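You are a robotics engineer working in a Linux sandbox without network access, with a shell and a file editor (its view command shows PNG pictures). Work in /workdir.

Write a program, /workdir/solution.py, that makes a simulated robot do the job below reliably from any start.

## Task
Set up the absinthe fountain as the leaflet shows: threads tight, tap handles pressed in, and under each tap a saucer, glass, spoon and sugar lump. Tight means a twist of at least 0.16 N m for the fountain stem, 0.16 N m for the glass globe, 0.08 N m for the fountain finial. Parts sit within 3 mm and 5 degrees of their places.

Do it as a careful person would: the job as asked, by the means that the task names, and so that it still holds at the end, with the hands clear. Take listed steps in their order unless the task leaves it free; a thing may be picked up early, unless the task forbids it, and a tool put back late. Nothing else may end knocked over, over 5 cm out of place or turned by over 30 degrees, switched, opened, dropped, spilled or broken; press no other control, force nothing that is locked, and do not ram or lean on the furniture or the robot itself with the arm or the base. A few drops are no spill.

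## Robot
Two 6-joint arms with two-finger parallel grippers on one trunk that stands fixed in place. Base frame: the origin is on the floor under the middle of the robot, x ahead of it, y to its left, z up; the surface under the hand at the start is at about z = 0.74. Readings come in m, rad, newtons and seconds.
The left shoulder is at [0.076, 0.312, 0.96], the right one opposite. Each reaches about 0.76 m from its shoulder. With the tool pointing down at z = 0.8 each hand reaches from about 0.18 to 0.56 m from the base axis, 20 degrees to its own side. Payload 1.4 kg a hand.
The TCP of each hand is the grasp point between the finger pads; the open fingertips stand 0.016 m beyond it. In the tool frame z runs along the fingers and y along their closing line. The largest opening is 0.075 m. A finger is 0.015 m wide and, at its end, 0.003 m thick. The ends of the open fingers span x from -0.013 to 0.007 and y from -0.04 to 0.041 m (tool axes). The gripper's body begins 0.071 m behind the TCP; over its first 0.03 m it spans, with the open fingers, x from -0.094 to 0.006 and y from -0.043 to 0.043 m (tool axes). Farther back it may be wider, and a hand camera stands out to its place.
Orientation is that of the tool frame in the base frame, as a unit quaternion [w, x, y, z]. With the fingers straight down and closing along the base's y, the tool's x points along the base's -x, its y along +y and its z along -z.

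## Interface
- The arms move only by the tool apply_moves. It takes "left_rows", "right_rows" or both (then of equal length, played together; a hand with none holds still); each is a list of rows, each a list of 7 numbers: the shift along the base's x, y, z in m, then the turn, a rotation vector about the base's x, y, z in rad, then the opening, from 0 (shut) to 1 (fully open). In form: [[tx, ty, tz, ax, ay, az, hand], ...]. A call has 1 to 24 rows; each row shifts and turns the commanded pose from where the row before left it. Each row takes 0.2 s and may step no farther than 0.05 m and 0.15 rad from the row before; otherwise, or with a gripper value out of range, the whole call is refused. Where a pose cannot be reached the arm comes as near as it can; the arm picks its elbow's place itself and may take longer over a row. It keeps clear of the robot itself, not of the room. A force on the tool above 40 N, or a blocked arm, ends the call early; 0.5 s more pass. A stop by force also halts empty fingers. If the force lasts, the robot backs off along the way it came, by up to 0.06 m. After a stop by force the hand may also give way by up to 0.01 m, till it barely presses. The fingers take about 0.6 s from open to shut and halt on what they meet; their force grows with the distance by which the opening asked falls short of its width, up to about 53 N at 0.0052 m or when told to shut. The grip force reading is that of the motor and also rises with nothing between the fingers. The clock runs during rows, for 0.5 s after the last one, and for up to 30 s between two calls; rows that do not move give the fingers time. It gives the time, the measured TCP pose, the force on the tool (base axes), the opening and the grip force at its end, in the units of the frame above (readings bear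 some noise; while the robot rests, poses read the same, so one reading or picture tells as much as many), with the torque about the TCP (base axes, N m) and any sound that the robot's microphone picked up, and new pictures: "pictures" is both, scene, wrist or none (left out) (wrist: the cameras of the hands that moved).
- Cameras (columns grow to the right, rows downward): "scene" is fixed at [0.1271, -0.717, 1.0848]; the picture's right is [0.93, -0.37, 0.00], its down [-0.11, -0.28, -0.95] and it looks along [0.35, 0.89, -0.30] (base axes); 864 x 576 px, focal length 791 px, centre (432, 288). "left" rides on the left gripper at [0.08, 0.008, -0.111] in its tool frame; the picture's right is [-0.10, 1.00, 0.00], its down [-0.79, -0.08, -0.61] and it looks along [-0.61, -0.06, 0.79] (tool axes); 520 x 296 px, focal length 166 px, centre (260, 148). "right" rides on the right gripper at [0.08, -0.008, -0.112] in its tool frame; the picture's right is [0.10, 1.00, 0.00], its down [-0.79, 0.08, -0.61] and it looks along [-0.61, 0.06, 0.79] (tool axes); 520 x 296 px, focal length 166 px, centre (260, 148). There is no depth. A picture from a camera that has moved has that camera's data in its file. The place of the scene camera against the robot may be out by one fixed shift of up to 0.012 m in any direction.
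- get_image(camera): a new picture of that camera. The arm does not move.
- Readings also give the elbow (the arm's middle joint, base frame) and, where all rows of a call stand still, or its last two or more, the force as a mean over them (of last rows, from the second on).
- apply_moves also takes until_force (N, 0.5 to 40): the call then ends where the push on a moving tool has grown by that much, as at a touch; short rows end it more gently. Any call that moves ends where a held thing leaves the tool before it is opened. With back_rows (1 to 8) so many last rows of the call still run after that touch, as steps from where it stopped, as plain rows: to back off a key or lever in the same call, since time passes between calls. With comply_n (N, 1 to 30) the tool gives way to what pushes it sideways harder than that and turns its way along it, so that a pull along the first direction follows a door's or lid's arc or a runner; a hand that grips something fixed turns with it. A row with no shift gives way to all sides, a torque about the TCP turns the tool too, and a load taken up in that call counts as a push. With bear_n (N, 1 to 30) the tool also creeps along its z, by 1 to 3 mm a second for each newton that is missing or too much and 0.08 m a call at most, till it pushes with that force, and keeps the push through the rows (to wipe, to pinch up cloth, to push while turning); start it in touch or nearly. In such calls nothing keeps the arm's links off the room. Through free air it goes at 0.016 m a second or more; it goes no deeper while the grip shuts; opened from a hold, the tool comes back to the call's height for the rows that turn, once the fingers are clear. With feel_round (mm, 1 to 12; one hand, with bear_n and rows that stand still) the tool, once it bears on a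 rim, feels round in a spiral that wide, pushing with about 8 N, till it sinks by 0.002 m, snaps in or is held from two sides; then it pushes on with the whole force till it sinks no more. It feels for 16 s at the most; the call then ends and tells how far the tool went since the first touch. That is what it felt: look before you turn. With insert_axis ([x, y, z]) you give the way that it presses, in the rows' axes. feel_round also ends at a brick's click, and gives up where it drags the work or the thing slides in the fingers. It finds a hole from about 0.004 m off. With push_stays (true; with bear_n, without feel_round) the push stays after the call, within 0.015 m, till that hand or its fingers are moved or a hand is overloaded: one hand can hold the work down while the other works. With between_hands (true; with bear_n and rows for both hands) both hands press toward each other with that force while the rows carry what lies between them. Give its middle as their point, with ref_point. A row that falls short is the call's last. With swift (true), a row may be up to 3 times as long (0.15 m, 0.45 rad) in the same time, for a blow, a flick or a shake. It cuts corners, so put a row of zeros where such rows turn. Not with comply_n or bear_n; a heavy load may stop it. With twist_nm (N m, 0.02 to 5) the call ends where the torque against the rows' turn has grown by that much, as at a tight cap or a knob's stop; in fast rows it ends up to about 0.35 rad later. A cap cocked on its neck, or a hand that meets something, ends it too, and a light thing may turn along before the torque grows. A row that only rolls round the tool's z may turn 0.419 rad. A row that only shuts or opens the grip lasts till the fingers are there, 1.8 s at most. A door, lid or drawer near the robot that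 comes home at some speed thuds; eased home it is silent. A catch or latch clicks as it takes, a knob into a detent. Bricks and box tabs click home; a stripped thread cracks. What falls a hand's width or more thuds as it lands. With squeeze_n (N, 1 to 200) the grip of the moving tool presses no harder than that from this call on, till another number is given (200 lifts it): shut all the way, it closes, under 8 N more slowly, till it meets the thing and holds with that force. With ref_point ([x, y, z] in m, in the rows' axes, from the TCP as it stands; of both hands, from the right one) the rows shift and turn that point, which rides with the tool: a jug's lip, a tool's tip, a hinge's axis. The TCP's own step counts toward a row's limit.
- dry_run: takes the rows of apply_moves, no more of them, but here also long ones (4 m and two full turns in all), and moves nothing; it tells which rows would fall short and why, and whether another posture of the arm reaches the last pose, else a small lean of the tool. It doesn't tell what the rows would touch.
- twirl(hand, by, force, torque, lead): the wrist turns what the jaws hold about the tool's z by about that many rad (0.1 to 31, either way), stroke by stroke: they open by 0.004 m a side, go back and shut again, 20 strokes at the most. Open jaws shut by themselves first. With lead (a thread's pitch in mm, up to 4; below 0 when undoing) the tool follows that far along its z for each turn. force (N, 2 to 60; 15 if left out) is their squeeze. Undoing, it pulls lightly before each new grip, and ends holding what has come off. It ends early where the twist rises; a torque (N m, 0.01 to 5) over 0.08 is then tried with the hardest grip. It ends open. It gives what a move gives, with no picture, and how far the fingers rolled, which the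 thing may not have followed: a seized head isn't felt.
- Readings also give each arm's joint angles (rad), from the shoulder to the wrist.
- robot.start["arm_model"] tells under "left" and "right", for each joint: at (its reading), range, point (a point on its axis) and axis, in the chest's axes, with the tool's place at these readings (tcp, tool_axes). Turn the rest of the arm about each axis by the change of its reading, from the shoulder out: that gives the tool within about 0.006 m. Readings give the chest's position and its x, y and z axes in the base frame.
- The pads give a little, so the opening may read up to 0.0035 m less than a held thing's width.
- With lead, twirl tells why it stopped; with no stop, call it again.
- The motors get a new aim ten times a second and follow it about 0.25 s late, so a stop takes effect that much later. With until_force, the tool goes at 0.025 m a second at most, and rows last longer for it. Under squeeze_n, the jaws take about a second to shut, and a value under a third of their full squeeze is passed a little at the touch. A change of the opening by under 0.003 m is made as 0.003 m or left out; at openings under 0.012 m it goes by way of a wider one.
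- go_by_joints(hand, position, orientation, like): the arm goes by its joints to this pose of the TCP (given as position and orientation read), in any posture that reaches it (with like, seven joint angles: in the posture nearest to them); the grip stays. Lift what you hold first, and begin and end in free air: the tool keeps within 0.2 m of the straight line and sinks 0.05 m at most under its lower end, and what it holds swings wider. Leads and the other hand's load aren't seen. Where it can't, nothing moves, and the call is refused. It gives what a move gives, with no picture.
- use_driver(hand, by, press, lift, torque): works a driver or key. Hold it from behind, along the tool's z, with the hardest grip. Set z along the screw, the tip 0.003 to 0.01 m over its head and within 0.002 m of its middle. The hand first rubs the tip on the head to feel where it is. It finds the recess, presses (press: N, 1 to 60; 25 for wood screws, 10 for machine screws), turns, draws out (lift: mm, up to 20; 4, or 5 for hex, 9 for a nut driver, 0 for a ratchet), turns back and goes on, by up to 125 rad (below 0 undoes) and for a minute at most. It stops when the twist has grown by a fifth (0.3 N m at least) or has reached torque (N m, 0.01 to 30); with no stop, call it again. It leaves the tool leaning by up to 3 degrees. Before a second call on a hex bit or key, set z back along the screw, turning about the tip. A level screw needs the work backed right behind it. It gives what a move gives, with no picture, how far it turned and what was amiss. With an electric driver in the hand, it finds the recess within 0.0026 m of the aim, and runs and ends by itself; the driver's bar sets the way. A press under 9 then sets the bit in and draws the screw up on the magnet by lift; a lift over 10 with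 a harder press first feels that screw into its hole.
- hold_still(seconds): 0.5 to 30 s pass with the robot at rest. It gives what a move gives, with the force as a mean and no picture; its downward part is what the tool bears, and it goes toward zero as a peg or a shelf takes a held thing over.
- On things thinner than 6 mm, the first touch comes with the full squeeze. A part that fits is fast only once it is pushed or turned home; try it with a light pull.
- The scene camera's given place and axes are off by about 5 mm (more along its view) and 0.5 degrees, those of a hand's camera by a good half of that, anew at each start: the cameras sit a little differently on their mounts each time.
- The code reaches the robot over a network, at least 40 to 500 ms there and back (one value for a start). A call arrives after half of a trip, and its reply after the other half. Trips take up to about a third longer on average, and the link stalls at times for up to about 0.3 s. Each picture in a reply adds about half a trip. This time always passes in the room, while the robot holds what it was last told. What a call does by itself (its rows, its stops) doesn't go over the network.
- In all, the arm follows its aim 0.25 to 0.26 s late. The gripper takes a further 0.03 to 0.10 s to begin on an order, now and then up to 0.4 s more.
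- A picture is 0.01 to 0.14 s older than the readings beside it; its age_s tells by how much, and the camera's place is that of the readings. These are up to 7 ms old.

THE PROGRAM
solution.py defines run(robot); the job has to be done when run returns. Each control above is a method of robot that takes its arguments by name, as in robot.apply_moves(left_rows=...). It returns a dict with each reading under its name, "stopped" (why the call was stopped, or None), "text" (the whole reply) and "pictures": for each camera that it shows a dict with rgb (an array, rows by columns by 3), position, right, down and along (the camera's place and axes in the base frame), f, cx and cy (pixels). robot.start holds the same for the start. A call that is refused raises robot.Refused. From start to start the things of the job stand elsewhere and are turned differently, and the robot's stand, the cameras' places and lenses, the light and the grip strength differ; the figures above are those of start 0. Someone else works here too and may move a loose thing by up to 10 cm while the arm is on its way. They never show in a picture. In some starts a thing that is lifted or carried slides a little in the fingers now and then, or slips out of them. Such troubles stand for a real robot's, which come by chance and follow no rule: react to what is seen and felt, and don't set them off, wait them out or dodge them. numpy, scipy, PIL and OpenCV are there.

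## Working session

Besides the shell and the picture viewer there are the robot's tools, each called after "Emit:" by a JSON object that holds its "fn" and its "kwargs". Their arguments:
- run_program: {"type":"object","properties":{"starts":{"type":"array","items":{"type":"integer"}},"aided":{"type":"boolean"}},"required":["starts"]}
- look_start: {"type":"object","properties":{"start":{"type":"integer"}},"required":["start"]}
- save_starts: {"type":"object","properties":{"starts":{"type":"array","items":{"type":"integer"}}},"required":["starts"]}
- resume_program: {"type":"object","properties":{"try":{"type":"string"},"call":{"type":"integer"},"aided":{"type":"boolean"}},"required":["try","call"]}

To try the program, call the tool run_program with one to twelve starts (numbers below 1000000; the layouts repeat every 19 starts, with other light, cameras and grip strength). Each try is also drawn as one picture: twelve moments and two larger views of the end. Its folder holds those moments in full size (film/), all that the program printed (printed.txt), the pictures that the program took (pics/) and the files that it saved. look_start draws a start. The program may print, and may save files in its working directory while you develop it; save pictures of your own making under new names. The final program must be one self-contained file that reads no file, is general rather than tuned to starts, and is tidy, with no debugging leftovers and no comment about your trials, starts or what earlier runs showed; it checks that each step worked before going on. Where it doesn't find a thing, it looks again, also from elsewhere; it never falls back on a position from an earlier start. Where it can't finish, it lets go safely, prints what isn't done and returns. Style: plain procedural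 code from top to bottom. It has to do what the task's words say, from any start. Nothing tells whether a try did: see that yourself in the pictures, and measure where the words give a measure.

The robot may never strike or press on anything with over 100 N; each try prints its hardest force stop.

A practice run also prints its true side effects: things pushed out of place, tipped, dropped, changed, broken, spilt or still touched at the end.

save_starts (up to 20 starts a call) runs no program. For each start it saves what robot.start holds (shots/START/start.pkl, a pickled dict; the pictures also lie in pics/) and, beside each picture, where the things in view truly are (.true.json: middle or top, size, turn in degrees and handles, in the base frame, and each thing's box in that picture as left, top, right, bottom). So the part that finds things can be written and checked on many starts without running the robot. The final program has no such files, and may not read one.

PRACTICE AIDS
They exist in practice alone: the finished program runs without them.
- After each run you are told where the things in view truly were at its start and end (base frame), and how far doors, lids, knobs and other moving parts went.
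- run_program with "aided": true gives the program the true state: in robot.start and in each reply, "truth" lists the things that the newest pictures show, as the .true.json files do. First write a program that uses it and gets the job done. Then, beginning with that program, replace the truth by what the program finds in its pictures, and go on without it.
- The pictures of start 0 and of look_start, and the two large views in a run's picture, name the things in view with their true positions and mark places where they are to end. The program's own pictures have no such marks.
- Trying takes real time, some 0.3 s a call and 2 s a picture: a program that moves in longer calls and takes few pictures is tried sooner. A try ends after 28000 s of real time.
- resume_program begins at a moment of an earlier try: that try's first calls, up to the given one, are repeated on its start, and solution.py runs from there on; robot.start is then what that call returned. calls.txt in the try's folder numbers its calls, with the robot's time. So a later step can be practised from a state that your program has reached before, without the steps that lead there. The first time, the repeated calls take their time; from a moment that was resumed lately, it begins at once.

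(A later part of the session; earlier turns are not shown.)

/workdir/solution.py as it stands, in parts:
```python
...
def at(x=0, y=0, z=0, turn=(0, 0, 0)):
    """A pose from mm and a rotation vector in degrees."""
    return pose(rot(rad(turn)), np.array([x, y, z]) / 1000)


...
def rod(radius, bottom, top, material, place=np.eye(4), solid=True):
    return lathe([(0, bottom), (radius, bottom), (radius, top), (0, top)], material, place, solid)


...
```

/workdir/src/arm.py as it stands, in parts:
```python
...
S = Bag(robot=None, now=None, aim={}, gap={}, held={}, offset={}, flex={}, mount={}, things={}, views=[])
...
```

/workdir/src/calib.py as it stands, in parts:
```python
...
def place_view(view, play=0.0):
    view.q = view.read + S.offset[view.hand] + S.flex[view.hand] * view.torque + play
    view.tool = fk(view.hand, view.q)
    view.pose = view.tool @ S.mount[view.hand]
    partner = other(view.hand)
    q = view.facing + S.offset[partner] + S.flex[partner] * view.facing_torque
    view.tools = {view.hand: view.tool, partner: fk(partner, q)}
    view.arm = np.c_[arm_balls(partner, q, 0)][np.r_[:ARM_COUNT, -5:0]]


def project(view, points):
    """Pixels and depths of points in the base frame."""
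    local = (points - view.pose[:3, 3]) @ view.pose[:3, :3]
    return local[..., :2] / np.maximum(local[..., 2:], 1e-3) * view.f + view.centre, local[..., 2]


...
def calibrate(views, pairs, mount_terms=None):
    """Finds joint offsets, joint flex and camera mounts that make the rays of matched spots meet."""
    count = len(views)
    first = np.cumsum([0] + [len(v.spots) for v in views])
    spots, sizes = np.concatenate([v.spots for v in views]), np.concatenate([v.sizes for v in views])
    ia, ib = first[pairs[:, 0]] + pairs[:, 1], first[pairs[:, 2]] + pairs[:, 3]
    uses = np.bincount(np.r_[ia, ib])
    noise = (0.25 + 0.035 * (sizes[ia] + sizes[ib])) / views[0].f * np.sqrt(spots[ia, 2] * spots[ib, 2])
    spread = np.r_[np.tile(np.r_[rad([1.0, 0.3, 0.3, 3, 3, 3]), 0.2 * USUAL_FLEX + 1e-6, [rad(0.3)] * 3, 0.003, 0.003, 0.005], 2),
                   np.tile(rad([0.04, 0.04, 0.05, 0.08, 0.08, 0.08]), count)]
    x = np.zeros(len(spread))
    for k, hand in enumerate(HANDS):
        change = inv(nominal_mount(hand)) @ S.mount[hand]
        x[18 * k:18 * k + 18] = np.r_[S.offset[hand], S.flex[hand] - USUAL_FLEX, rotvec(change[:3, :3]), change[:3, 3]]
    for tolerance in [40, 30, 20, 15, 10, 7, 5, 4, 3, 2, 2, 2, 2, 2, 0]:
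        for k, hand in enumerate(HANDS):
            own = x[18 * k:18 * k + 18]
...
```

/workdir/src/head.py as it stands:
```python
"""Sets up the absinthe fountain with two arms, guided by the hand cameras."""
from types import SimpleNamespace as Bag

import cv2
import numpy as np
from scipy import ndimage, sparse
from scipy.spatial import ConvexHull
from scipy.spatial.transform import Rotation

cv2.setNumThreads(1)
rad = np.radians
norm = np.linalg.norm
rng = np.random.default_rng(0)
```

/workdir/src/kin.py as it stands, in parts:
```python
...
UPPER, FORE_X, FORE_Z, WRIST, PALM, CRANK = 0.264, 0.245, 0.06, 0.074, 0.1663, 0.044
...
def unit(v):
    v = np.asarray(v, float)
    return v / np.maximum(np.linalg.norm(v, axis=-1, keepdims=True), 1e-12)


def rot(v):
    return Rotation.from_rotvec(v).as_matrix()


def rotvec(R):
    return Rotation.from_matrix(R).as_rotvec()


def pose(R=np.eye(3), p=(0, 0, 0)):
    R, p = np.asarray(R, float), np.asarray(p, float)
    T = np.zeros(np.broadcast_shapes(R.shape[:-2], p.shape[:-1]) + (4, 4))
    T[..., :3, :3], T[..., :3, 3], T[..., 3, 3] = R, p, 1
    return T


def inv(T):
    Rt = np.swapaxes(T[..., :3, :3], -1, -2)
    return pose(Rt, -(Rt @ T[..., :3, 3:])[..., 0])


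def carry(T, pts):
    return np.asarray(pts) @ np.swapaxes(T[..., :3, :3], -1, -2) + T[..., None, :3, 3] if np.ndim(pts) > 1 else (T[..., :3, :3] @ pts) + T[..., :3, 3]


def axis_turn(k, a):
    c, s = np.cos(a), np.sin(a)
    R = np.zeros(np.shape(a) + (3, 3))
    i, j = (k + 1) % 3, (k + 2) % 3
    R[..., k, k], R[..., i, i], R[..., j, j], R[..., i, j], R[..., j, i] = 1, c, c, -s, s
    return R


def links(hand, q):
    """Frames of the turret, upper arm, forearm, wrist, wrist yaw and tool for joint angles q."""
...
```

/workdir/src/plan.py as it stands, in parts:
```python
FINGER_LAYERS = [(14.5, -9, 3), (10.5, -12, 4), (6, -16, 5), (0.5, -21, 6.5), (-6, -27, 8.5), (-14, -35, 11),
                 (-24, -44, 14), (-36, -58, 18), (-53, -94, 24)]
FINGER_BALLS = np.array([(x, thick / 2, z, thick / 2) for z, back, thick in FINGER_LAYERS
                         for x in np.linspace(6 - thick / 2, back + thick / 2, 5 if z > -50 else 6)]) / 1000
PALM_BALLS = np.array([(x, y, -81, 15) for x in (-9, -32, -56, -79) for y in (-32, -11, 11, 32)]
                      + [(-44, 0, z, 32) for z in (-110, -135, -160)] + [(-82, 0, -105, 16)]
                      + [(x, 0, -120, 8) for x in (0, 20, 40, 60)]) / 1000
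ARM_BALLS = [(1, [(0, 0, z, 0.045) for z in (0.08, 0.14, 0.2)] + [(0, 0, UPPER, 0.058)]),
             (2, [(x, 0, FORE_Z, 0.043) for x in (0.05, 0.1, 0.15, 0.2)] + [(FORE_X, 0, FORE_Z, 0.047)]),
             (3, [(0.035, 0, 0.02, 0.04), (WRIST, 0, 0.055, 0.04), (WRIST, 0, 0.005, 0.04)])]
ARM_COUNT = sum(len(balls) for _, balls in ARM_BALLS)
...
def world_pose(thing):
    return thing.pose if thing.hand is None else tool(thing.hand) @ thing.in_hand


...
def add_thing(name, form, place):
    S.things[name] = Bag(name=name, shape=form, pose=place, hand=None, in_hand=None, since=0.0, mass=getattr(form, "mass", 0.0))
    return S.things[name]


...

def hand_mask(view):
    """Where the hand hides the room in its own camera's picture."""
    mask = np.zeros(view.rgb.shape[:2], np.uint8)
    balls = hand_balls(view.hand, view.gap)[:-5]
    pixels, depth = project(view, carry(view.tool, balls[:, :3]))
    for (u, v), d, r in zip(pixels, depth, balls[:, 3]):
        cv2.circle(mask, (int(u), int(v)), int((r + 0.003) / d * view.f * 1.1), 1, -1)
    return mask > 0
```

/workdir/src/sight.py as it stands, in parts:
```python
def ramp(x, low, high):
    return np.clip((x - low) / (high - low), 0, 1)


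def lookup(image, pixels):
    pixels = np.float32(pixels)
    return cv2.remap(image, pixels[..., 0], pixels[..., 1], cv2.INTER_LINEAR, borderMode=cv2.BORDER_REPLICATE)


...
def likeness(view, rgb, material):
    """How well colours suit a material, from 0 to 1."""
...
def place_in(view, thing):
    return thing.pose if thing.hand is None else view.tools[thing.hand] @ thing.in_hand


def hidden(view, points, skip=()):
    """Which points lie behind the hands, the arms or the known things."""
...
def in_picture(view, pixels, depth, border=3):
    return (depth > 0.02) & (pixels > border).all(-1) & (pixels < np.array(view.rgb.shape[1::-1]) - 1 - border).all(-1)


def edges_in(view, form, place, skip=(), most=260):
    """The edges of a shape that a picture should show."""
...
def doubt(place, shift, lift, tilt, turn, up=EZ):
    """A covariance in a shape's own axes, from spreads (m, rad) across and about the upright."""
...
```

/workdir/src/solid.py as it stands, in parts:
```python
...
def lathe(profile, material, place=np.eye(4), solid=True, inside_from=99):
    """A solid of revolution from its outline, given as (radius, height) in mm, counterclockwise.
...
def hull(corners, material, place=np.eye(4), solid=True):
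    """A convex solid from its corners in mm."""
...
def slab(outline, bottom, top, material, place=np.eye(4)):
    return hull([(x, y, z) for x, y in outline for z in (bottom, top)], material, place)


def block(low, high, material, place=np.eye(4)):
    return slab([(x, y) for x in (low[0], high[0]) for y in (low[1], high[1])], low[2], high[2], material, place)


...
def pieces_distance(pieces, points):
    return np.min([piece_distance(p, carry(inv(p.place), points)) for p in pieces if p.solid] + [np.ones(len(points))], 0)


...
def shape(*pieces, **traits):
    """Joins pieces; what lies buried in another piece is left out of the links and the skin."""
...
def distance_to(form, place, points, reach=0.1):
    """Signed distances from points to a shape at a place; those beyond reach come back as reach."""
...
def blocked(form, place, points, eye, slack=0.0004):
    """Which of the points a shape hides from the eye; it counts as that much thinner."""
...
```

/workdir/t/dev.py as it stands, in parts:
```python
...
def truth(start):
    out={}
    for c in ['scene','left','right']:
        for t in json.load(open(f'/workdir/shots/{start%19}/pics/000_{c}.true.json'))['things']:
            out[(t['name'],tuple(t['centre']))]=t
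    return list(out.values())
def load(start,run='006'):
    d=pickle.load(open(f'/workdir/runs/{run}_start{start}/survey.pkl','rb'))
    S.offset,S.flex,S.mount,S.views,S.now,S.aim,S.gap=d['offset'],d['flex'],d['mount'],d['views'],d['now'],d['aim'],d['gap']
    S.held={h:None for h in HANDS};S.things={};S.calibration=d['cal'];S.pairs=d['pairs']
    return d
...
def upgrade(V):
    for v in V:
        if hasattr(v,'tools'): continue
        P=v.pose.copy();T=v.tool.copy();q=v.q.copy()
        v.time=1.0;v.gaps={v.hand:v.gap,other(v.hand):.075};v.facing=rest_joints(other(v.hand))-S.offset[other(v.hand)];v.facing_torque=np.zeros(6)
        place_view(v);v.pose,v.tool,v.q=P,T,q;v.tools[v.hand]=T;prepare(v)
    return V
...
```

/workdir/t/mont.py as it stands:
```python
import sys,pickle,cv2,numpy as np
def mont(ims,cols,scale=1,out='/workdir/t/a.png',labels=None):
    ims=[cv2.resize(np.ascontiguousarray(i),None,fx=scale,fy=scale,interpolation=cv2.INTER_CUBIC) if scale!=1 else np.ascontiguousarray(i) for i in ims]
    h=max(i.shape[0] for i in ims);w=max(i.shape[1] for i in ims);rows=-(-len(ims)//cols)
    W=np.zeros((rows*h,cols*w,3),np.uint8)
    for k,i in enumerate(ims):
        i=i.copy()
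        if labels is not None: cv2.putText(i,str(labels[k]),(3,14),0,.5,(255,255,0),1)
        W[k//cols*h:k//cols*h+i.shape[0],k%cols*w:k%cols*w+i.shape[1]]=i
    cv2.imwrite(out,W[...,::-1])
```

View /workdir/t/a.png

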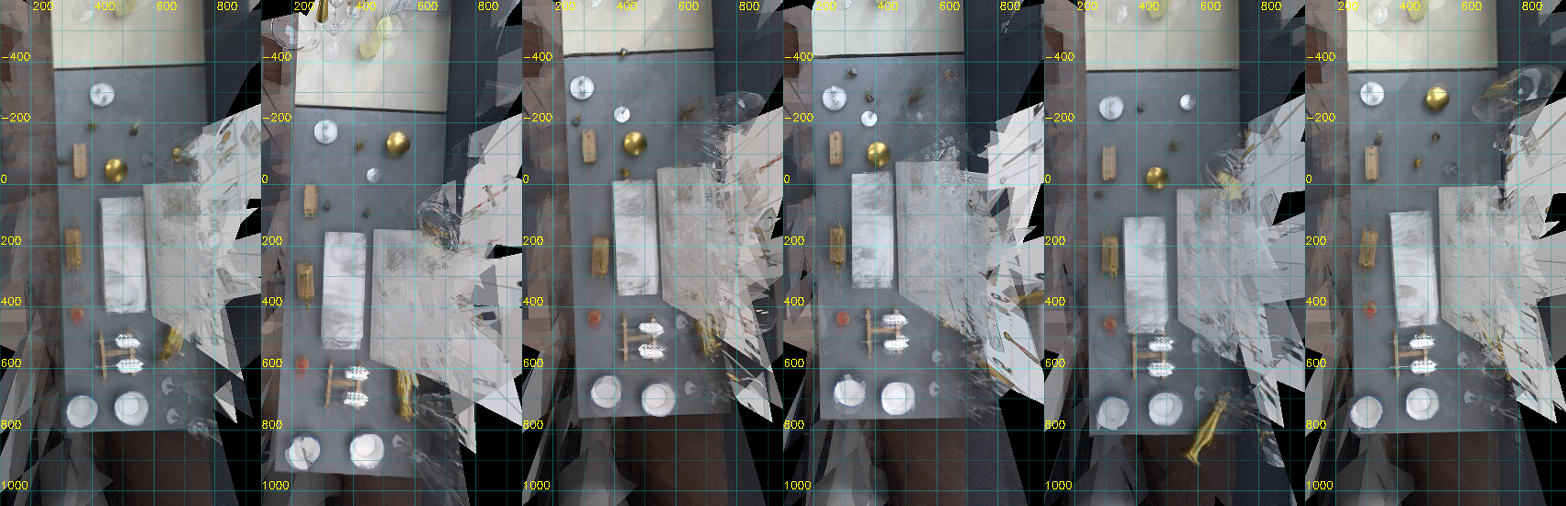

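```bash
cd /workdir; cat > src/parts.py <<'E'
GOLD, STEEL, GLASS, WHITE, WOOD, RED, BLUE, BLACK, GREY = range(9)
ALONG_X = (0, 90, 0)
FINGER_CORNERS = [(x, y, z) for z, back, thick in ((16, -9, 3), (-40, -60, 19), (-52, -94, 24), (-68, -94, 24))
                  for x in (6, back) for y in (0, thick)]
FINGERS = {side: shape(hull(np.multiply(FINGER_CORNERS, (1, side, 1)), GREY)) for side in (1, -1)}
HAND_BODY = shape(block((-94, -45, -100), (4, 45, -66), GREY), rod(32, -170, -100, GREY, at(-44)))


def hand_parts(opening):
    return [(form, at(y=500 * side * opening)) for side, form in FINGERS.items()] + [(HAND_BODY, np.eye(4))]


def tap(side):
    turn = at(turn=(0, 0, 90 - 90 * side))
    return [rod(4.9, 15, 79, GOLD, turn @ at(z=9.2, turn=ALONG_X)),
            lathe([(0, 0), (7.4, 0), (9.3, 3), (9.3, 22.4), (5.8, 22.4), (4.8, 21.4), (4.8, 8), (0, 8)], GOLD, turn @ at(86)),
            rod(3, 93, 111, GOLD, turn @ at(z=9.5, turn=ALONG_X)),
            rod(3, -1, 11, GOLD, turn @ at(111, 0, 9.2, (0, 135, 0))),
            rod(3, -11.8, 3, GOLD, turn @ at(118))]


def edgeless(piece):
    piece.links = piece.links[:0]
    return piece


def part(*pieces, folds=0, mass=0.0, rests=((0, 0, 0),)):
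    """A kind of thing, upright as it is assembled.

    Folds counts its like turns about the upright (0: round). Rests are the ways it lies on the table,
    each a tilt and a spin in degrees and the height of its support in mm.
    """
    form = shape(*pieces, folds=folds, mass=mass, rests=[])
    for tilt, spin, height in rests:
        turned = at(turn=(0, tilt, 0)) @ at(turn=(0, 0, spin))
        low = carry(turned, form.links[:, 0])[:, 2].min()
        form.rests.append(pose(p=np.r_[-carry(turned, form.centre)[:2], height / 1000 - low]) @ turned)
    return form


SHAPES = {
    "leaflet": part(block((0, -210, 0), (2, 210, 304), WHITE, at(z=1, turn=(0, 30, 0))),
                    edgeless(hull([(x, y, z) for x, z in ((6, 0), (150, 250), (185, 0)) for y in (-206, 206)], GREY)), folds=1),
    "plinth": part(block((-175, -62.5, 0), (175, 62.5, 20), WHITE),
                   lathe([(0, 20), (3.7, 20), (3.7, 30.5), (2.9, 31.5), (2.9, 33), (0, 33)], GOLD),
                   *[lathe([(36.2, 17), (37.2, 17), (37.2, 20), (36.2, 20)], STEEL, at(x), solid=False) for x in (-117.5, 117.5)],
                   folds=2),
    "stem": part(lathe([(4.4, 0), (22.9, 0), (22.9, 5), (15.7, 10), (10.9, 18), (8.9, 30), (9.2, 50), (13.4, 70), (15.5, 90),
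                        (13.3, 110), (9.9, 135), (8.5, 160), (8.3, 190), (14.4, 200), (14.4, 210), (4.2, 210), (4.2, 237), (3, 240),
                        (0, 240), (0, 14), (4.4, 14)], GOLD), mass=0.3, rests=((0, 0, 0), (92.4, 0, 0))),
    "bar": part(lathe([(5.2, 0), (15.5, 0), (17.8, 3.5), (17.8, 15), (16.3, 18.4), (5.2, 18.4)], GOLD), *tap(1), *tap(-1),
                folds=2, mass=0.15, rests=((0, 0, 19.7),)),
    "bar stand": part(block((-60, -23.5, 0), (60, 23.5, 15.3), WOOD), rod(15.8, 15.3, 31.5, WOOD), folds=2),
    "washer": part(lathe([(5.4, 0), (15.9, 0), (15.9, 3), (5.4, 3)], RED), mass=0.003, rests=((0, 0, 16), (0, 0, 0))),
    "washer stand": part(lathe([(0, 0), (21.8, 0), (21.8, 6), (8.7, 6), (8.7, 16), (4, 16), (4, 23), (0, 23)], WOOD)),
    "globe": part(lathe([(5, 0), (25, 0), (25, 4), (21, 7), (29, 16), (0, 16), (0, 12), (5, 12)], GOLD),
                  lathe([(29, 16), (42, 30), (52.5, 52), (55, 72), (50.5, 98), (40.5, 116), (31, 129), (33, 140), (30, 140),
                         (28, 128), (47, 98), (52, 70), (39, 31), (28, 20)], GLASS, inside_from=8),
                  mass=0.3, rests=((0, 0, 0), (66, 0, 0))),
    "handle": part(lathe([(0, 0), (3.7, 0), (4.5, 1), (4.5, 13.7), (7.9, 13.7), (7.9, 17), (0, 17)], GOLD),
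                   block((-10.8, -2.7, 17), (10.8, 2.7, 35), BLACK), folds=2, mass=0.015, rests=((105, 90, 0), (0, 0, 4.3))),
    "holder": part(block((-51.5, -20, 0), (51.5, 20, 18), WOOD), folds=2),
    "guard": part(lathe([(0, 0), (25, 0), (25, 3), (2.9, 4.5), (2.9, 101), (6.7, 101), (6.7, 112.6), (0, 112.6)], STEEL), mass=0.04),
    "lid": part(lathe([(0, 0), (27.8, 0), (27.8, 7.6), (36.2, 7.6), (36.2, 15.6), (28, 21.5), (14, 26.6), (2.2, 28), (2.2, 36.6),
                       (0, 36.6)], GOLD), mass=0.08),
    "finial": part(lathe([(2.4, 0), (9.1, 0), (9.1, 3.2), (6.6, 7), (10.8, 12.2), (10.8, 22.5), (4.7, 30), (0, 33), (0, 10),
                          (2.4, 10)], GOLD), mass=0.03, rests=((90, 0, 0), (0, 0, 0))),
    "saucer": part(lathe([(0, 0), (34.5, 0), (35.5, 5), (50, 15.6), (48.6, 17.8), (33.5, 7.5), (32.5, 4.3), (0, 4.3)], WHITE),
                   lathe([(50, 15.6), (52.3, 15.6), (52.3, 18.2), (48.6, 18.2)], BLUE), mass=0.09),
    "glass": part(lathe([(0, 0), (30.5, 0), (30.5, 2), (6.5, 7), (5.8, 25), (14.5, 36), (20.6, 50), (18.8, 61), (26, 78),
                         (30.5, 100), (34, 124.5), (32, 124.5), (24, 78), (17, 50), (0, 38)], GLASS, inside_from=11), mass=0.15),
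    "spoon": part(slab([(47.5, 0), (19.7, 21), (-27.4, 21), (-42.7, 4.6), (-42.7, -4.6), (-27.4, -21), (19.7, -21)], 0, 2, STEEL),
                  slab([(-40, 4.6), (-108, 6.6), (-111.3, 3), (-111.3, -3), (-108, -6.6), (-40, -4.6)], 0, 2, STEEL),
                  folds=1, mass=0.025, rests=((0, 0, 12), (0, 0, 0))),
    "rack": part(block((40, -75, 0), (50, 75, 12), WOOD), block((-50, -75, 0), (-40, 75, 12), WOOD),
                 block((-42, -8, 0), (42, 8, 4), WOOD), folds=2),
    "sugar": part(block((-7.8, -7.8, 0), (7.8, 7.8, 16), WHITE), folds=4, mass=0.004, rests=((0, 0, 4), (0, 0, 0))),
    "dish": part(lathe([(0, 0), (34.4, 0), (39, 7.5), (37, 8.2), (32.6, 4), (0, 4)], STEEL)),
}
TABLE_HALF = np.array([0.25, 0.6])
TABLE = shape(block((-250, -600, -30), (250, 600, 0), GREY))
SURROUNDINGS = shape(block((-250, -1300, -300), (250, 600, 0), GREY), block((252, -1500, -300), (600, 1500, 900), GREY),
                     block((218, -1500, 70), (260, 1500, 115), GREY), block((-250, -1300, 0), (250, -680, 200), GREY))
E
cat > src/find.py <<'E'
CELL = 0.003
PAINTED = {GOLD: GOLD, WOOD: WOOD, RED: RED, BLUE: BLUE, BLACK: BLACK, WHITE: WHITE, STEEL: WHITE}


def on_table(x, y, yaw, rest):
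    return S.table @ pose(axis_turn(2, yaw), np.stack(np.broadcast_arrays(x, y, 0), -1)) @ rest


def up():
    return S.table[:3, 2]


def middle(thing):
    return carry(world_pose(thing), thing.shape.centre)


def grid_over(low, high, step=CELL):
    return [np.arange(a, b + step / 2, step) for a, b in zip(low, high)]


def level_warp(view, image, xs, ys, height):
    """What a picture shows at the cells of a level grid over the table, and how far ahead these lie."""
    M = (inv(view.pose) @ S.table)[:3] @ np.array([[CELL, 0, xs[0]], [0, CELL, ys[0]], [0, 0, height], [0, 0, 1]])
    H = np.array([[view.f, 0, view.centre[0]], [0, view.f, view.centre[1]], [0, 0, 1]]) @ M
    depth = np.float32(M[2, 0] * np.arange(len(xs)) + M[2, 2]) + np.float32(M[2, 1] * np.arange(len(ys)))[:, None]
    return cv2.warpPerspective(image, H, (len(xs), len(ys)), flags=cv2.INTER_LINEAR | cv2.WARP_INVERSE_MAP), depth


def open_view(view, paint=None, skip=()):
    """The pixels that show neither an arm nor a known thing of that paint."""
    mask = np.uint8(hand_mask(view))
    pixels, depth = project(view, view.arm[:, :3])
    for (u, v), d, r in zip(pixels[depth > 0.05], depth[depth > 0.05], view.arm[depth > 0.05, 3]):
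        cv2.circle(mask, (int(u), int(v)), int(r / d * view.f), 1, -1)
    for thing in S.things.values():
        for piece in thing.shape.pieces:
            if thing.name not in skip and paint is not None and PAINTED.get(piece.material) == paint:
                pixels, depth = project(view, carry(place_in(view, thing) @ piece.place, piece.skin[::len(piece.skin) // 300 + 1, :3]))
                if (depth > 0.02).sum() > 3:
                    outline = cv2.convexHull(np.int32(pixels[depth > 0.02].round()))
                    cv2.fillConvexPoly(mask, outline, 1)
                    cv2.polylines(mask, [outline], True, 1, 3)
    return np.float32(mask == 0)


def paint_layers(views, paint, xs, ys, heights, skip):
    """For each height, how well the pictures agree that the cells of a grid have that paint."""
    sums = np.zeros((len(heights), len(ys), len(xs), 2), np.float32)
    for view in views:
        free = open_view(view, paint, skip)
        image = np.dstack([np.float32(likeness(view, np.float32(view.rgb), paint)) * free, free])
        for total, height in zip(sums, heights):
            seen, depth = level_warp(view, image, xs, ys, height)
            total += seen * ((depth > 0.04) / (depth * depth + 0.02))[..., None]
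    return sums[..., 0] / (sums[..., 1] + 0.1 * np.median(sums[..., 1]) + 1)


def yaws_of(form, rest, step):
    upright = rest[2, 2] > 0.999
    if upright and form.folds == 0:
        return np.zeros(1)
    span = 2 * np.pi / (form.folds if upright else 1)
    return np.linspace(0, span, int(np.clip(span * form.size / step, 6, 72)), endpoint=False)


def best_cells(scores, yaws, xs, ys, rest, apart, count):
    """The places at the highest peaks of scores that are given for each yaw and cell."""
    top = scores.max(0)
    rows, columns = np.nonzero(top == ndimage.maximum_filter(top, 2 * int(apart / (xs[1] - xs[0])) + 1))
    found = []
    for k in np.argsort(-top[rows, columns])[:count]:
        i, j = rows[k], columns[k]
        found.append((float(top[i, j]), on_table(xs[j], ys[i], yaws[scores[:, i, j].argmax()], rest)))
    return found


def paint_scan(form, rest, views, low, high, skip=()):
    """Likely places of a shape on the table, going by its colours."""
    xs, ys = grid_over(low - form.size, high + form.size)
    side = np.arange(-int(form.size / CELL) - 4, int(form.size / CELL) + 5) * CELL
    flat = np.stack(np.meshgrid(side, side), -1).reshape(-1, 2)
    yaws = yaws_of(form, rest, 0.006)
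    scores = np.zeros((len(yaws), len(ys), len(xs)), np.float32)
    heights = carry(rest, form.skin)[:, 2]
    shown = form.normals @ rest[2, :3] > -0.3
    paints = {PAINTED[m] for m in set(form.paints) if m in PAINTED and (form.paints == m).mean() > 0.03}
    for paint in paints:
        pieces = [p for p in form.pieces if PAINTED.get(p.material) == paint]
        own = shown & np.isin(form.paints, [p.material for p in pieces])
        levels = np.unique(np.round(np.percentile(heights[own], (15, 40, 65, 90)) / 0.003)) * 0.003
        away = np.array([pieces_distance(pieces, carry(inv(rest), np.c_[flat, np.full(len(flat), z)])) for z in levels])
        inside, around = away < 0.0016, (away > 0.004) & (away < 0.011)
        masks = np.float32(inside / inside.sum() - 0.8 * around / around.sum()).reshape(len(levels), len(side), -1)
        for layer, mask in zip(paint_layers(views, paint, xs, ys, levels, skip), masks):
            for score, yaw in zip(scores, yaws):
                turn = cv2.getRotationMatrix2D((len(side) // 2,) * 2, -np.degrees(yaw), 1)
                score += cv2.filter2D(layer, -1, cv2.warpAffine(mask, turn, mask.shape)) / len(paints)
    scores[:, :, (xs < low[0]) | (xs > high[0])] = -1
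    scores[:, (ys < low[1]) | (ys > high[1])] = -1
    return best_cells(scores, yaws, xs, ys, rest, min(form.size / 2, 0.02), 5)


def edge_field(view, blur):
    """For eight directions, how much more of an edge each pixel is near than its surroundings are."""
    image = cv2.GaussianBlur(np.float32(view.rgb), (0, 0), 0.6)
    gx, gy = cv2.Sobel(image, -1, 1, 0) / 8, cv2.Sobel(image, -1, 0, 1) / 8
    xx, yy, xy = (gx * gx).mean(2), (gy * gy).mean(2), (gx * gy).mean(2)
    strength = (xx + yy) / (xx + yy + (0.5 * view.grain + 0.03 * (image.mean(2) + 20)) ** 2)
    free, fields = open_view(view), []
    for angle in np.arange(8) * np.pi / 4:
        along = (0.5 + ((xx - yy) * np.cos(angle) + 2 * xy * np.sin(angle)) / (2 * (xx + yy) + 1e-6)) ** 4
        near = cv2.GaussianBlur(cv2.dilate(np.float32(strength * along * free), np.ones((blur, blur))), (0, 0), 0.3 + blur / 4)
        fields.append((near - 0.8 * cv2.blur(near, (6 * blur + 1,) * 2)) * free)
    return np.array(fields), free


def edge_scan(form, rest, views, low, high, skip=()):
    """Likely places of a shape on the table, going by its edges."""
    step = np.clip(form.size / 10, 0.002, 0.004)
    xs, ys = grid_over(low, high, step)
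    yaws = yaws_of(form, rest, 1.5 * step)
    scores, weights = np.zeros((2, len(yaws), len(ys), len(xs)), np.float32)
    tiles = [(rows, columns) for rows in np.array_split(np.arange(len(ys)), int(np.ptp(ys) / 0.06) + 1)
             for columns in np.array_split(np.arange(len(xs)), int(np.ptp(xs) / 0.06) + 1)]
    chosen = [best_views(views, carry(on_table(xs[c].mean(), ys[r].mean(), 0, rest), form.centre), 8) for r, c in tiles]
    for view in views:
        own = [tile for tile, some in zip(tiles, chosen) if any(v is view for v in some)]
        field, free = edge_field(view, 3) if own else (None, None)
        for (rows, columns), k in product(own, range(len(yaws))):
            x, y = xs[columns], ys[rows]
            edges = edges_in(view, form, on_table(x.mean(), y.mean(), yaws[k], rest), skip, 50)
            if len(edges.points) > 8:
                shifts = np.stack(np.meshgrid(x - x.mean(), y - y.mean()), -1) @ S.table[:3, :2].T
                pixels = project(view, edges.points + shifts[:, :, None])[0]
                u, v = np.moveaxis(np.clip(np.rint(pixels), 0, np.array(free.shape[::-1]) - 1).astype(int), -1, 0)
                turn = np.rint(np.arctan2(edges.across[:, 1], edges.across[:, 0]) * 8 / np.pi).astype(int) % 8
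                scores[k][np.ix_(rows, columns)] += field[turn, v, u].sum(-1)
                weights[k][np.ix_(rows, columns)] += free[v, u].sum(-1)
    return best_cells(scores / (weights + 40), yaws, xs, ys, rest, min(form.size / 2, 0.02), 5)


def best_views(views, point, count):
    """Near pictures that show a point from different sides."""
    shown = [v for v in views if in_picture(v, *project(v, point), 12) and not lookup(hand_mask(v).view(np.uint8), project(v, point)[0][None, None])]
    ways = np.array([v.pose[:3, 3] - point for v in shown]).reshape(-1, 3)
    cost, chosen = np.log(norm(ways, axis=1)), []
    for _ in range(min(count, len(shown))):
        k = cost.argmin()
        chosen.append(shown[k])
        cost += 0.4 * np.exp((unit(ways) @ unit(ways[k]) - 1) / 0.05)
        cost[k] = np.inf
    return chosen


def paint_agreement(form, place, views, skip=(), hand=None):
    """The share of a shape's visible skin that has the right colour in the pictures."""
    shares, weights = [0.5], [1e-3]
    for view in views:
        seen = place if hand is None else view.tools[hand] @ place
        points, eye = carry(seen, form.skin), view.pose[:3, 3]
        facing = (unit(eye - points) * (form.normals @ seen[:3, :3].T)).sum(1)
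        kept = np.nonzero((facing > 0.4) & in_picture(view, *project(view, points)) & np.isin(form.paints, (GOLD, WOOD, RED, WHITE)))[0]
        kept = kept[::len(kept) // 120 + 1]
        kept = kept[~blocked(form, seen, points[kept], eye) & ~hidden(view, points[kept], skip)]
        for material in set(form.paints[kept]):
            own = kept[form.paints[kept] == material]
            shares.append(likeness(view, lookup(view.rgb, project(view, points[own])[0][None])[0].astype(np.float32), material).mean())
            weights.append(len(own))
    return np.average(shares, weights=weights)


def intrusion(form, place, skip):
    """How deep a shape at a place would lie in the known things."""
    points = carry(place, form.skin[::3])
    return -min([distance_to(t.shape, t.pose, points, 0.01).min() for t in S.things.values() if t.name not in skip and t.hand is None] + [0])


def confirm(form, start, views, skip=(), shift=0.008):
    """Fits a shape that rests on the table to the pictures, and scores how well it explains them."""
    views = best_views(views, carry(start, form.centre), 8)
    ranges = [r for r in (0.008, 0.006, 0.004, 0.003, 0.002) if r <= shift] + [0.001, 0.0005]
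    result = fit(form, start, views, doubt(start, shift, 0.0015, 0.01 if (start[:3, 2] @ up()) > 0.99 else 0.03, 0.3, up()), skip, ranges=ranges)
    result.paint = paint_agreement(form, result.place, views, skip)
    result.score = result.support * (0.5 + result.paint) * ramp(intrusion(form, result.place, skip), 0.012, 0.005)
    return result


def find_table(views):
    """Finds the table's outline in a picture from above that is put together from the views."""
    xs, ys = grid_over((0.05, -0.7), (0.98, 1.15))
    layers = []
    for view in views:
        seen, depth = level_warp(view, np.dstack([np.log(view.rgb * view.balance + 10), open_view(view)]), xs, ys, 0)
        layers.append(np.where((seen[..., 3:] > 0.99) & (np.abs(depth[..., None] - 0.3) < 0.25), seen[..., :3], 9).astype(np.float16))
    layers = np.sort(layers, 0)
    top = np.float32(np.take_along_axis(layers, (layers < 9).sum(0, keepdims=True) // 2, 0)[0])
    change = top - np.median(top[(np.abs(ys + 0.1) < 0.2)][:, np.abs(xs - 0.5) < 0.2], (0, 1))
    like = np.float32(np.exp(-change.var(2) / 0.04 ** 2 - change.mean(2) ** 2 / 0.5 ** 2))
    beyond = (np.abs(np.stack(np.meshgrid(*grid_over(-TABLE_HALF - 0.12, TABLE_HALF + 0.12)), -1)) - TABLE_HALF).max(-1)
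    mask = np.float32(-np.sign(beyond) * (np.abs(beyond) < 0.018))
    yaws = rad(np.arange(-10, 10.1, 0.5))
    turns = [cv2.getRotationMatrix2D((mask.shape[1] / 2, mask.shape[0] / 2), -np.degrees(yaw), 1) for yaw in yaws]
    scores = np.array([cv2.filter2D(like, -1, cv2.warpAffine(mask, turn, mask.shape[::-1]), borderType=cv2.BORDER_CONSTANT) for turn in turns])
    start = best_cells(scores, yaws, xs, ys, np.eye(4), 0.05, 1)[0][1]
    S.table = fit(TABLE, start, views, doubt(start, 0.01, 0.01, 0.02, 0.02), ranges=(0.01, 0.008, 0.006, 0.004, 0.003, 0.002, 0.001, 0.001)).place
E
sed -i 's/^from types import SimpleNamespace as Bag/from itertools import product\nfrom types import SimpleNamespace as Bag/' src/head.py
python3 - <<'E'
import re
s=open('/workdir/src/plan.py').read()
s=s.replace('''def hand_mask(view):
    """Where the hand hides the room in its own camera's picture."""
    mask''','''def hand_mask(view):
    """Where the hand hides the room in its own camera's picture."""
    if hasattr(view, "mask"):
        return view.mask
    mask''').replace("    return mask > 0","    view.mask = mask > 0\n    return view.mask")
s=s.replace("(-36, -58, 18), (-53, -94, 24)]","(-36, -58, 18), (-50, -90, 24), (-62, -94, 24)]").replace("5 if z > -50 else 6","5 if z > -45 else 7")
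s=s.replace("for x in (0, 20, 40, 60)]) / 1000","for x in (-4, 10, 24, 38, 52, 66)]) / 1000").replace("[(0.035, 0, 0.02, 0.04), (WRIST, 0, 0.055, 0.04), (WRIST, 0, 0.005, 0.04)]","[(0.035, 0, 0.02, 0.044), (WRIST, 0, 0.058, 0.047), (WRIST, 0, 0.005, 0.046)]").replace("view.gap)[:-5]","view.gap)[:-7]")
open('/workdir/src/plan.py','w').write(s)
s=open('/workdir/src/calib.py').read()
s=s.replace("np.r_[:ARM_COUNT, -5:0]","np.r_[:ARM_COUNT, -7:0]").replace("rad([1.0, 0.3","rad([2.0, 0.3")
open('/workdir/src/calib.py','w').write(s)
E
echo "head kin solid parts arm calib sight plan find survey" > src/ORDER
cat > t/f1.py <<'E'
exec(open('/workdir/t/dev.py').read())
for s in range(12):
    load(s);V=upgrade(S.views);S.table=pose(rot([0.0,0.015,0]),(0,0,0.743))
    t=time.time();find_table(V);T=S.table
    print(s,T[:3,3],np.degrees(rotvec(T[:3,:3])),'%.1f'%(time.time()-t),end=' ')
    t=time.time();f=SHAPES['plinth'];c=paint_scan(f,f.rests[0],V,-TABLE_HALF,TABLE_HALF)
    st=c[0][1];r=fit(f,st,best_views(V,st[:3,3],12),doubt(st,.01,.01,.02,.05),ranges=(.008,.006,.004,.002,.001,.001));L=inv(T)@r.place
    print('| plinth',np.round([a for a,b in c],2)[:2],L[:3,3],np.degrees(L[:2,2]),'%.2f %.1f'%(r.support,time.time()-t))
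E
python3 t/f1.py
```

```text
0 [0.557 0.246 0.73 ] [-0.163  0.904  0.77 ] 2.2 | plinth [0.72 0.35] [-0.07   0.     0.004] [-0.267 -0.182] 0.53 2.2
1 [0.546 0.211 0.731] [-0.039  1.407 -2.057] 2.1 | plinth [0.71 0.47] [-0.058  0.005  0.003] [-0.187 -0.154] 0.51 2.2
2 [0.425 0.359 0.734] [-0.033  1.173  3.02 ] 2.1 | plinth [0.71 0.35] [-0.066 -0.026  0.004] [-0.345 -0.273] 0.55 2.2
3 [0.496 0.228 0.733] [-0.081  1.105  0.077] 2.1 | plinth [0.73 0.55] [-0.056  0.047  0.004] [-0.785 -0.084] 0.49 2.2
4 [0.508 0.157 0.73 ] [ 0.242  1.067 -2.355] 2.2 | plinth [0.73 0.44] [-0.05   0.006  0.003] [-0.325  0.001] 0.54 2.4
5 [0.546 0.228 0.729] [-0.066  1.443  0.579] 2.3 | plinth [0.7 0.5] [-0.071 -0.     0.004] [-0.335  0.077] 0.49 2.4
6 [0.489 0.223 0.732] [-0.09   1.12  -0.762] 1.8 | plinth [0.75 0.57] [-0.073  0.034  0.004] [-0.629 -0.069] 0.48 1.9
7 [0.457 0.181 0.731] [-0.083  0.875 -1.284] 1.6 | plinth [0.71 0.35] [-0.073 -0.039  0.004] [-0.212 -0.176] 0.55 1.8
8 [0.498 0.29  0.729] [-0.096  1.501  1.086] 2.9 | plinth [0.74 0.56] [-0.068  0.028  0.003] [-0.259 -0.217] 0.53 3.1
9 [0.491 0.235 0.733] [-0.215  1.31  -0.504] 1.8 | plinth [0.74 0.55] [-0.072  0.044  0.003] [-0.43  -0.199] 0.55 2.5
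10 [0.5   0.219 0.729] [-0.014  1.42  -1.138] 2.3 | plinth [0.74 0.57] [-0.056  0.044  0.003] [-0.318 -0.164] 0.56 2.5
11 [0.551 0.231 0.732] [-0.092  0.853  0.386] 2.1 | plinth [0.72 0.5 ] [-0.06   0.015  0.003] [-0.352 -0.109] 0.52 1.8
```

```bash
cd /workdir; cat >> src/find.py <<'E'


def search(kind, views, low, high, scan, skip=()):
    """The fits of a kind of thing within a part of the table, the best first."""
    form = SHAPES[kind]
    proposals = sorted((p for rest in form.rests for p in scan(form, rest, views, low, high, skip)), key=lambda p: -p[0])
    results = []
    for value, start in proposals:
        if len(results) < 5 and (not results or value > 0.55 * results[0].value) and intrusion(form, start, skip) < 0.012:
            results.append(confirm(form, start, views, skip))
            results[-1].value = value
    return sorted(results, key=lambda r: -r.score)


def level_table():
    """Sets the table's plane by the heights at which the things on it are seen."""
    rows = []
    for thing in [t for t in S.things.values() if t.kind in ("plinth", "saucer", "lid", "dish", "holder", "rack", "washer stand", "bar stand", "guard")]:
        result = fit(thing.shape, thing.pose, best_views(S.views, middle(thing), 12), doubt(thing.pose, 0.004, 0.005, 0.01, 0.03, up()),
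                     [thing.name], ranges=(0.003, 0.002, 0.001, 0.0005))
        x, y, z = carry(inv(S.table), result.place[:3, 3])
        rows.append(np.array([1, x, y, z]) / np.sqrt(result.spread[5, 5] + 0.0005 ** 2))
        print(thing.name, np.round([x, y, z * 1000, 1000 * np.sqrt(result.spread[5, 5]), result.support], 2)) if DEBUG else 0
    rows = np.r_[rows, np.diag([100, 200, 200, 0])]
    lift, along_x, along_y = np.linalg.lstsq(rows[:, :3], rows[:, 3])[0]
    moved = S.table @ pose(rot([along_y, -along_x, 0]), (0, 0, lift)) @ inv(S.table)
    S.table = moved @ S.table
    for thing in S.things.values():
        thing.pose = moved @ thing.pose
E
python3 - <<'E'
s=open('/workdir/src/plan.py').read()
s=s.replace('Bag(name=name, shape=form,','Bag(name=name, kind=name.rstrip(" 12"), shape=form,')
open('/workdir/src/plan.py','w').write(s)
E
cat > t/f2.py <<'E'
exec(open('/workdir/t/dev.py').read())
DEBUG=len(sys.argv)>2
NAMES={'marble plinth':'plinth','tap bar':'bar','rubber washer':'washer','ice guard':'guard','fountain lid':'lid','bistro saucer':'saucer','absinthe glass':'glass','absinthe spoon':'spoon','sugar lump':'sugar','fountain stem':'stem','glass globe':'globe','fountain finial':'finial'}
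ORD=['plinth','leaflet','saucer 1','saucer 2','bar stand','bar','washer stand','washer','rack','holder','stem','lid','globe','dish','finial','handle 1','handle 2','spoon 1','spoon 2','glass 1','glass 2','guard','sugar 1','sugar 2']
for s in eval(sys.argv[1]):
    load(s);V=upgrade(S.views);S.table=pose(rot([0.0,0.015,0]),(0,0,0.743));find_table(V);out=[];t0=time.time()
    for n in ORD:
        k=n.rstrip(' 12');t=time.time();low,high=-TABLE_HALF-.02,TABLE_HALF+.02
        if k=='sugar': c=carry(inv(S.table),S.things['dish'].pose[:3,3])[:2];low,high=c-.03,c+.03
        R=search(k,V,low,high,edge_scan if k in('glass','guard','sugar') else paint_scan)
        if not R: out.append((n,None));continue
        th=add_thing(n,SHAPES[k],R[0].place)
        alt=[r for r in R[1:] if norm(carry(r.place,th.shape.centre)-middle(th))>.015]
        out.append((n,R[0],alt[0] if alt else None,time.time()-t))
        if k in('plinth','dish'): level_table()
    tr=[(NAMES[t['name']],np.array(t['centre'])) for t in truth(s) if t['name'] in NAMES]
    P=[];Q=[]
    for n,t in S.things.items():
        c=[p for k,p in tr if k==t.kind]
        if c:
            p=min(c,key=lambda p:norm(p-middle(t)));t.true=p
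            if norm(p-middle(t))<.04: P.append(middle(t));Q.append(p)
    P,Q=np.array(P),np.array(Q);Rr=Rotation.align_vectors(Q-Q.mean(0),P-P.mean(0))[0]
    print('start',s,'%.0fs'%(time.time()-t0))
    for o in out:
        if o[1] is None: print('  ',o[0],'NONE');continue
        n,r,a,dt=o;t=S.things[n];e=norm((Rr.apply(middle(t)-P.mean(0))+Q.mean(0)-t.true)[:2])*1000 if hasattr(t,'true') else -1
        if DEBUG or e>5 or r.score<.22 or (a and a.score>.75*r.score and not n.endswith('1')): print('   %-12s v%.2f sup%.2f p%.2f sc%.2f alt %.2f err %.0f  %.1fs'%(n,r.value,r.support,r.paint,r.score,a.score if a else 0,e,dt),(carry(inv(S.table),middle(t))*1000).round())
    pickle.dump((S.table,{n:t.pose for n,t in S.things.items()}),open(f'/workdir/t/found{s}.pkl','wb'))
E
python3 t/f2.py [9] 1
```

```text
plinth [-0.07  0.04  3.18  0.34  0.55]
plinth [-0.07  0.04  0.03  0.34  0.55]
saucer 1 [-0.01  0.48  2.78  0.51  0.36]
saucer 2 [-0.17  0.49  0.69  0.57  0.37]
bar stand [-0.18 -0.01 -0.19  0.42  0.51]
washer stand [-0.18  0.21 -0.32  0.42  0.53]
rack [-0.06  0.32  0.96  0.46  0.41]
holder [-0.18 -0.3  -2.17  0.38  0.54]
lid [-0.03 -0.26 -0.69  0.37  0.53]
dish [-0.17 -0.48 -3.19  0.49  0.37]
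start 9 66s
   plinth       v0.74 sup0.57 p0.85 sc0.76 alt 0.36 err 0  2.7s [-73.  44.  19.]
   leaflet      v0.21 sup0.67 p0.81 sc0.88 alt 0.20 err -1  5.9s [113. -10. 136.]
   saucer 1     v0.18 sup0.37 p0.98 sc0.55 alt 0.52 err 0  1.5s [-15. 480.  11.]
   saucer 2     v0.28 sup0.37 p0.90 sc0.52 alt 0.00 err 0  1.1s [-175.  490.   10.]
   bar stand    v0.32 sup0.40 p0.60 sc0.44 alt 0.27 err -1  1.6s [-180.  -10.   16.]
   bar          v0.60 sup0.50 p0.86 sc0.69 alt 0.00 err 0  3.6s [-181.  -10.   36.]
   washer stand v0.32 sup0.42 p0.46 sc0.40 alt 0.24 err -1  1.5s [-180.  214.   11.]
   washer       v0.72 sup0.67 p0.93 sc0.95 alt 0.00 err 1  0.6s [-181.  214.   18.]
   rack         v0.33 sup0.41 p0.39 sc0.37 alt 0.14 err -1  2.8s [-60. 319.   7.]
   holder       v0.71 sup0.55 p0.93 sc0.79 alt 0.00 err -1  1.2s [-180. -300.    7.]
   stem         v0.43 sup0.40 p0.71 sc0.49 alt 0.43 err 1  4.3s [115. 532.  19.]
   lid          v0.64 sup0.52 p0.99 sc0.78 alt 0.00 err 0  0.7s [ -31. -256.   18.]
   globe        v0.21 sup0.25 p0.57 sc0.27 alt 0.08 err 5  3.5s [ 148. -309.   57.]
   dish         v0.47 sup0.37 p0.50 sc0.37 alt 0.00 err -1  0.4s [-170. -479.    1.]
   finial       v0.64 sup0.42 p0.75 sc0.53 alt 0.00 err 0  1.2s [  28. -357.   11.]
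   handle 1     v0.52 sup0.39 p0.80 sc0.51 alt 0.45 err -1  1.9s [-207. -204.    8.]
   handle 2     v0.38 sup0.38 p0.70 sc0.45 alt 0.07 err -1  2.3s [ -74. -486.    8.]
   spoon 1      v0.71 sup0.51 p0.50 sc0.51 alt 0.50 err 1  2.4s [-58. 279.  14.]
   spoon 2      v0.68 sup0.50 p0.50 sc0.50 alt 0.30 err 1  4.0s [-58. 359.  14.]
   glass 1      v0.31 sup0.33 p0.50 sc0.33 alt 0.32 err 1  5.7s [119. 444.  64.]
   glass 2      v0.31 sup0.33 p0.50 sc0.33 alt 0.32 err 1  5.8s [119. 444.  64.]
   guard        v0.41 sup0.39 p0.50 sc0.39 alt 0.00 err 1  6.2s [  75. -497.   57.]
   sugar 1      v0.36 sup0.35 p0.90 sc0.49 alt 0.40 err 0  1.8s [-171. -497.   11.]
   sugar 2      v0.39 sup0.35 p0.91 sc0.49 alt 0.40 err 0  1.8s [-171. -497.   12.]
```

```bash
cd /workdir; python3 -m cProfile -s tottime t/f2.py [9] | head -32 | cut -c1-150
```

```text
start 9 58s
   stem         v0.43 sup0.40 p0.71 sc0.49 alt 0.43 err 1  3.4s [115. 532.  19.]
   globe        v0.21 sup0.25 p0.57 sc0.27 alt 0.08 err 5  3.3s [ 148. -309.   57.]
   glass 2      v0.31 sup0.33 p0.50 sc0.33 alt 0.32 err 1  6.2s [119. 444.  64.]
   sugar 2      v0.39 sup0.35 p0.91 sc0.49 alt 0.40 err 0  1.9s [-171. -497.   12.]
         19939430 function calls (19882660 primitive calls) in 60.485 seconds

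   Ordered by: internal time

   ncalls  tottime  percall  cumtime  percall filename:lineno(function)
     2716   12.269    0.005   12.269    0.005 {filter2D}
   553391    6.313    0.000    6.313    0.000 {method 'reduce' of 'numpy.ufunc' objects}
     2790    4.439    0.002    4.439    0.002 {warpPerspective}
    63760    3.188    0.000    9.539    0.000 solid.py:134(blocked)
    11143    2.007    0.000   14.002    0.001 sight.py:48(hidden)
    10575    1.792    0.000    4.250    0.000 solid.py:160(contour)
   506553    1.726    0.000    2.054    0.000 kin.py:36(carry)
        7    1.606    0.229   20.015    2.859 find.py:117(edge_scan)
      122    1.561    0.013    3.254    0.027 find.py:103(edge_field)
    59496    1.477    0.000    1.477    0.000 calib.py:35(project)
       33    1.398    0.042   10.248    0.311 find.py:46(paint_layers)
     5355    1.340    0.000    3.327    0.001 sight.py:10(tints)
     4621    1.115    0.000    3.645    0.001 sight.py:89(edge_profiles)
   296158    0.985    0.000    0.985    0.000 _methods.py:98(_clip)
   313552    0.840    0.000    1.910    0.000 _linalg.py:2623(norm)
    55540    0.677    0.000    0.677    0.000 {method 'sort' of 'numpy.ndarray' objects}
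    10466    0.561    0.000    1.057    0.000 solid.py:76(piece_distance)
    21151    0.525    0.000    0.525    0.000 {built-in method numpy._core._multiarray_umath.c_einsum}
       27    0.496    0.018   22.868    0.847 find.py:77(paint_scan)
   181279    0.496    0.000    1.213    0.000 kin.py:24(pose)
    27156    0.464    0.000    0.464    0.000 {remap}
   129201    0.464    0.000    1.540    0.000 kin.py:31(inv)
```

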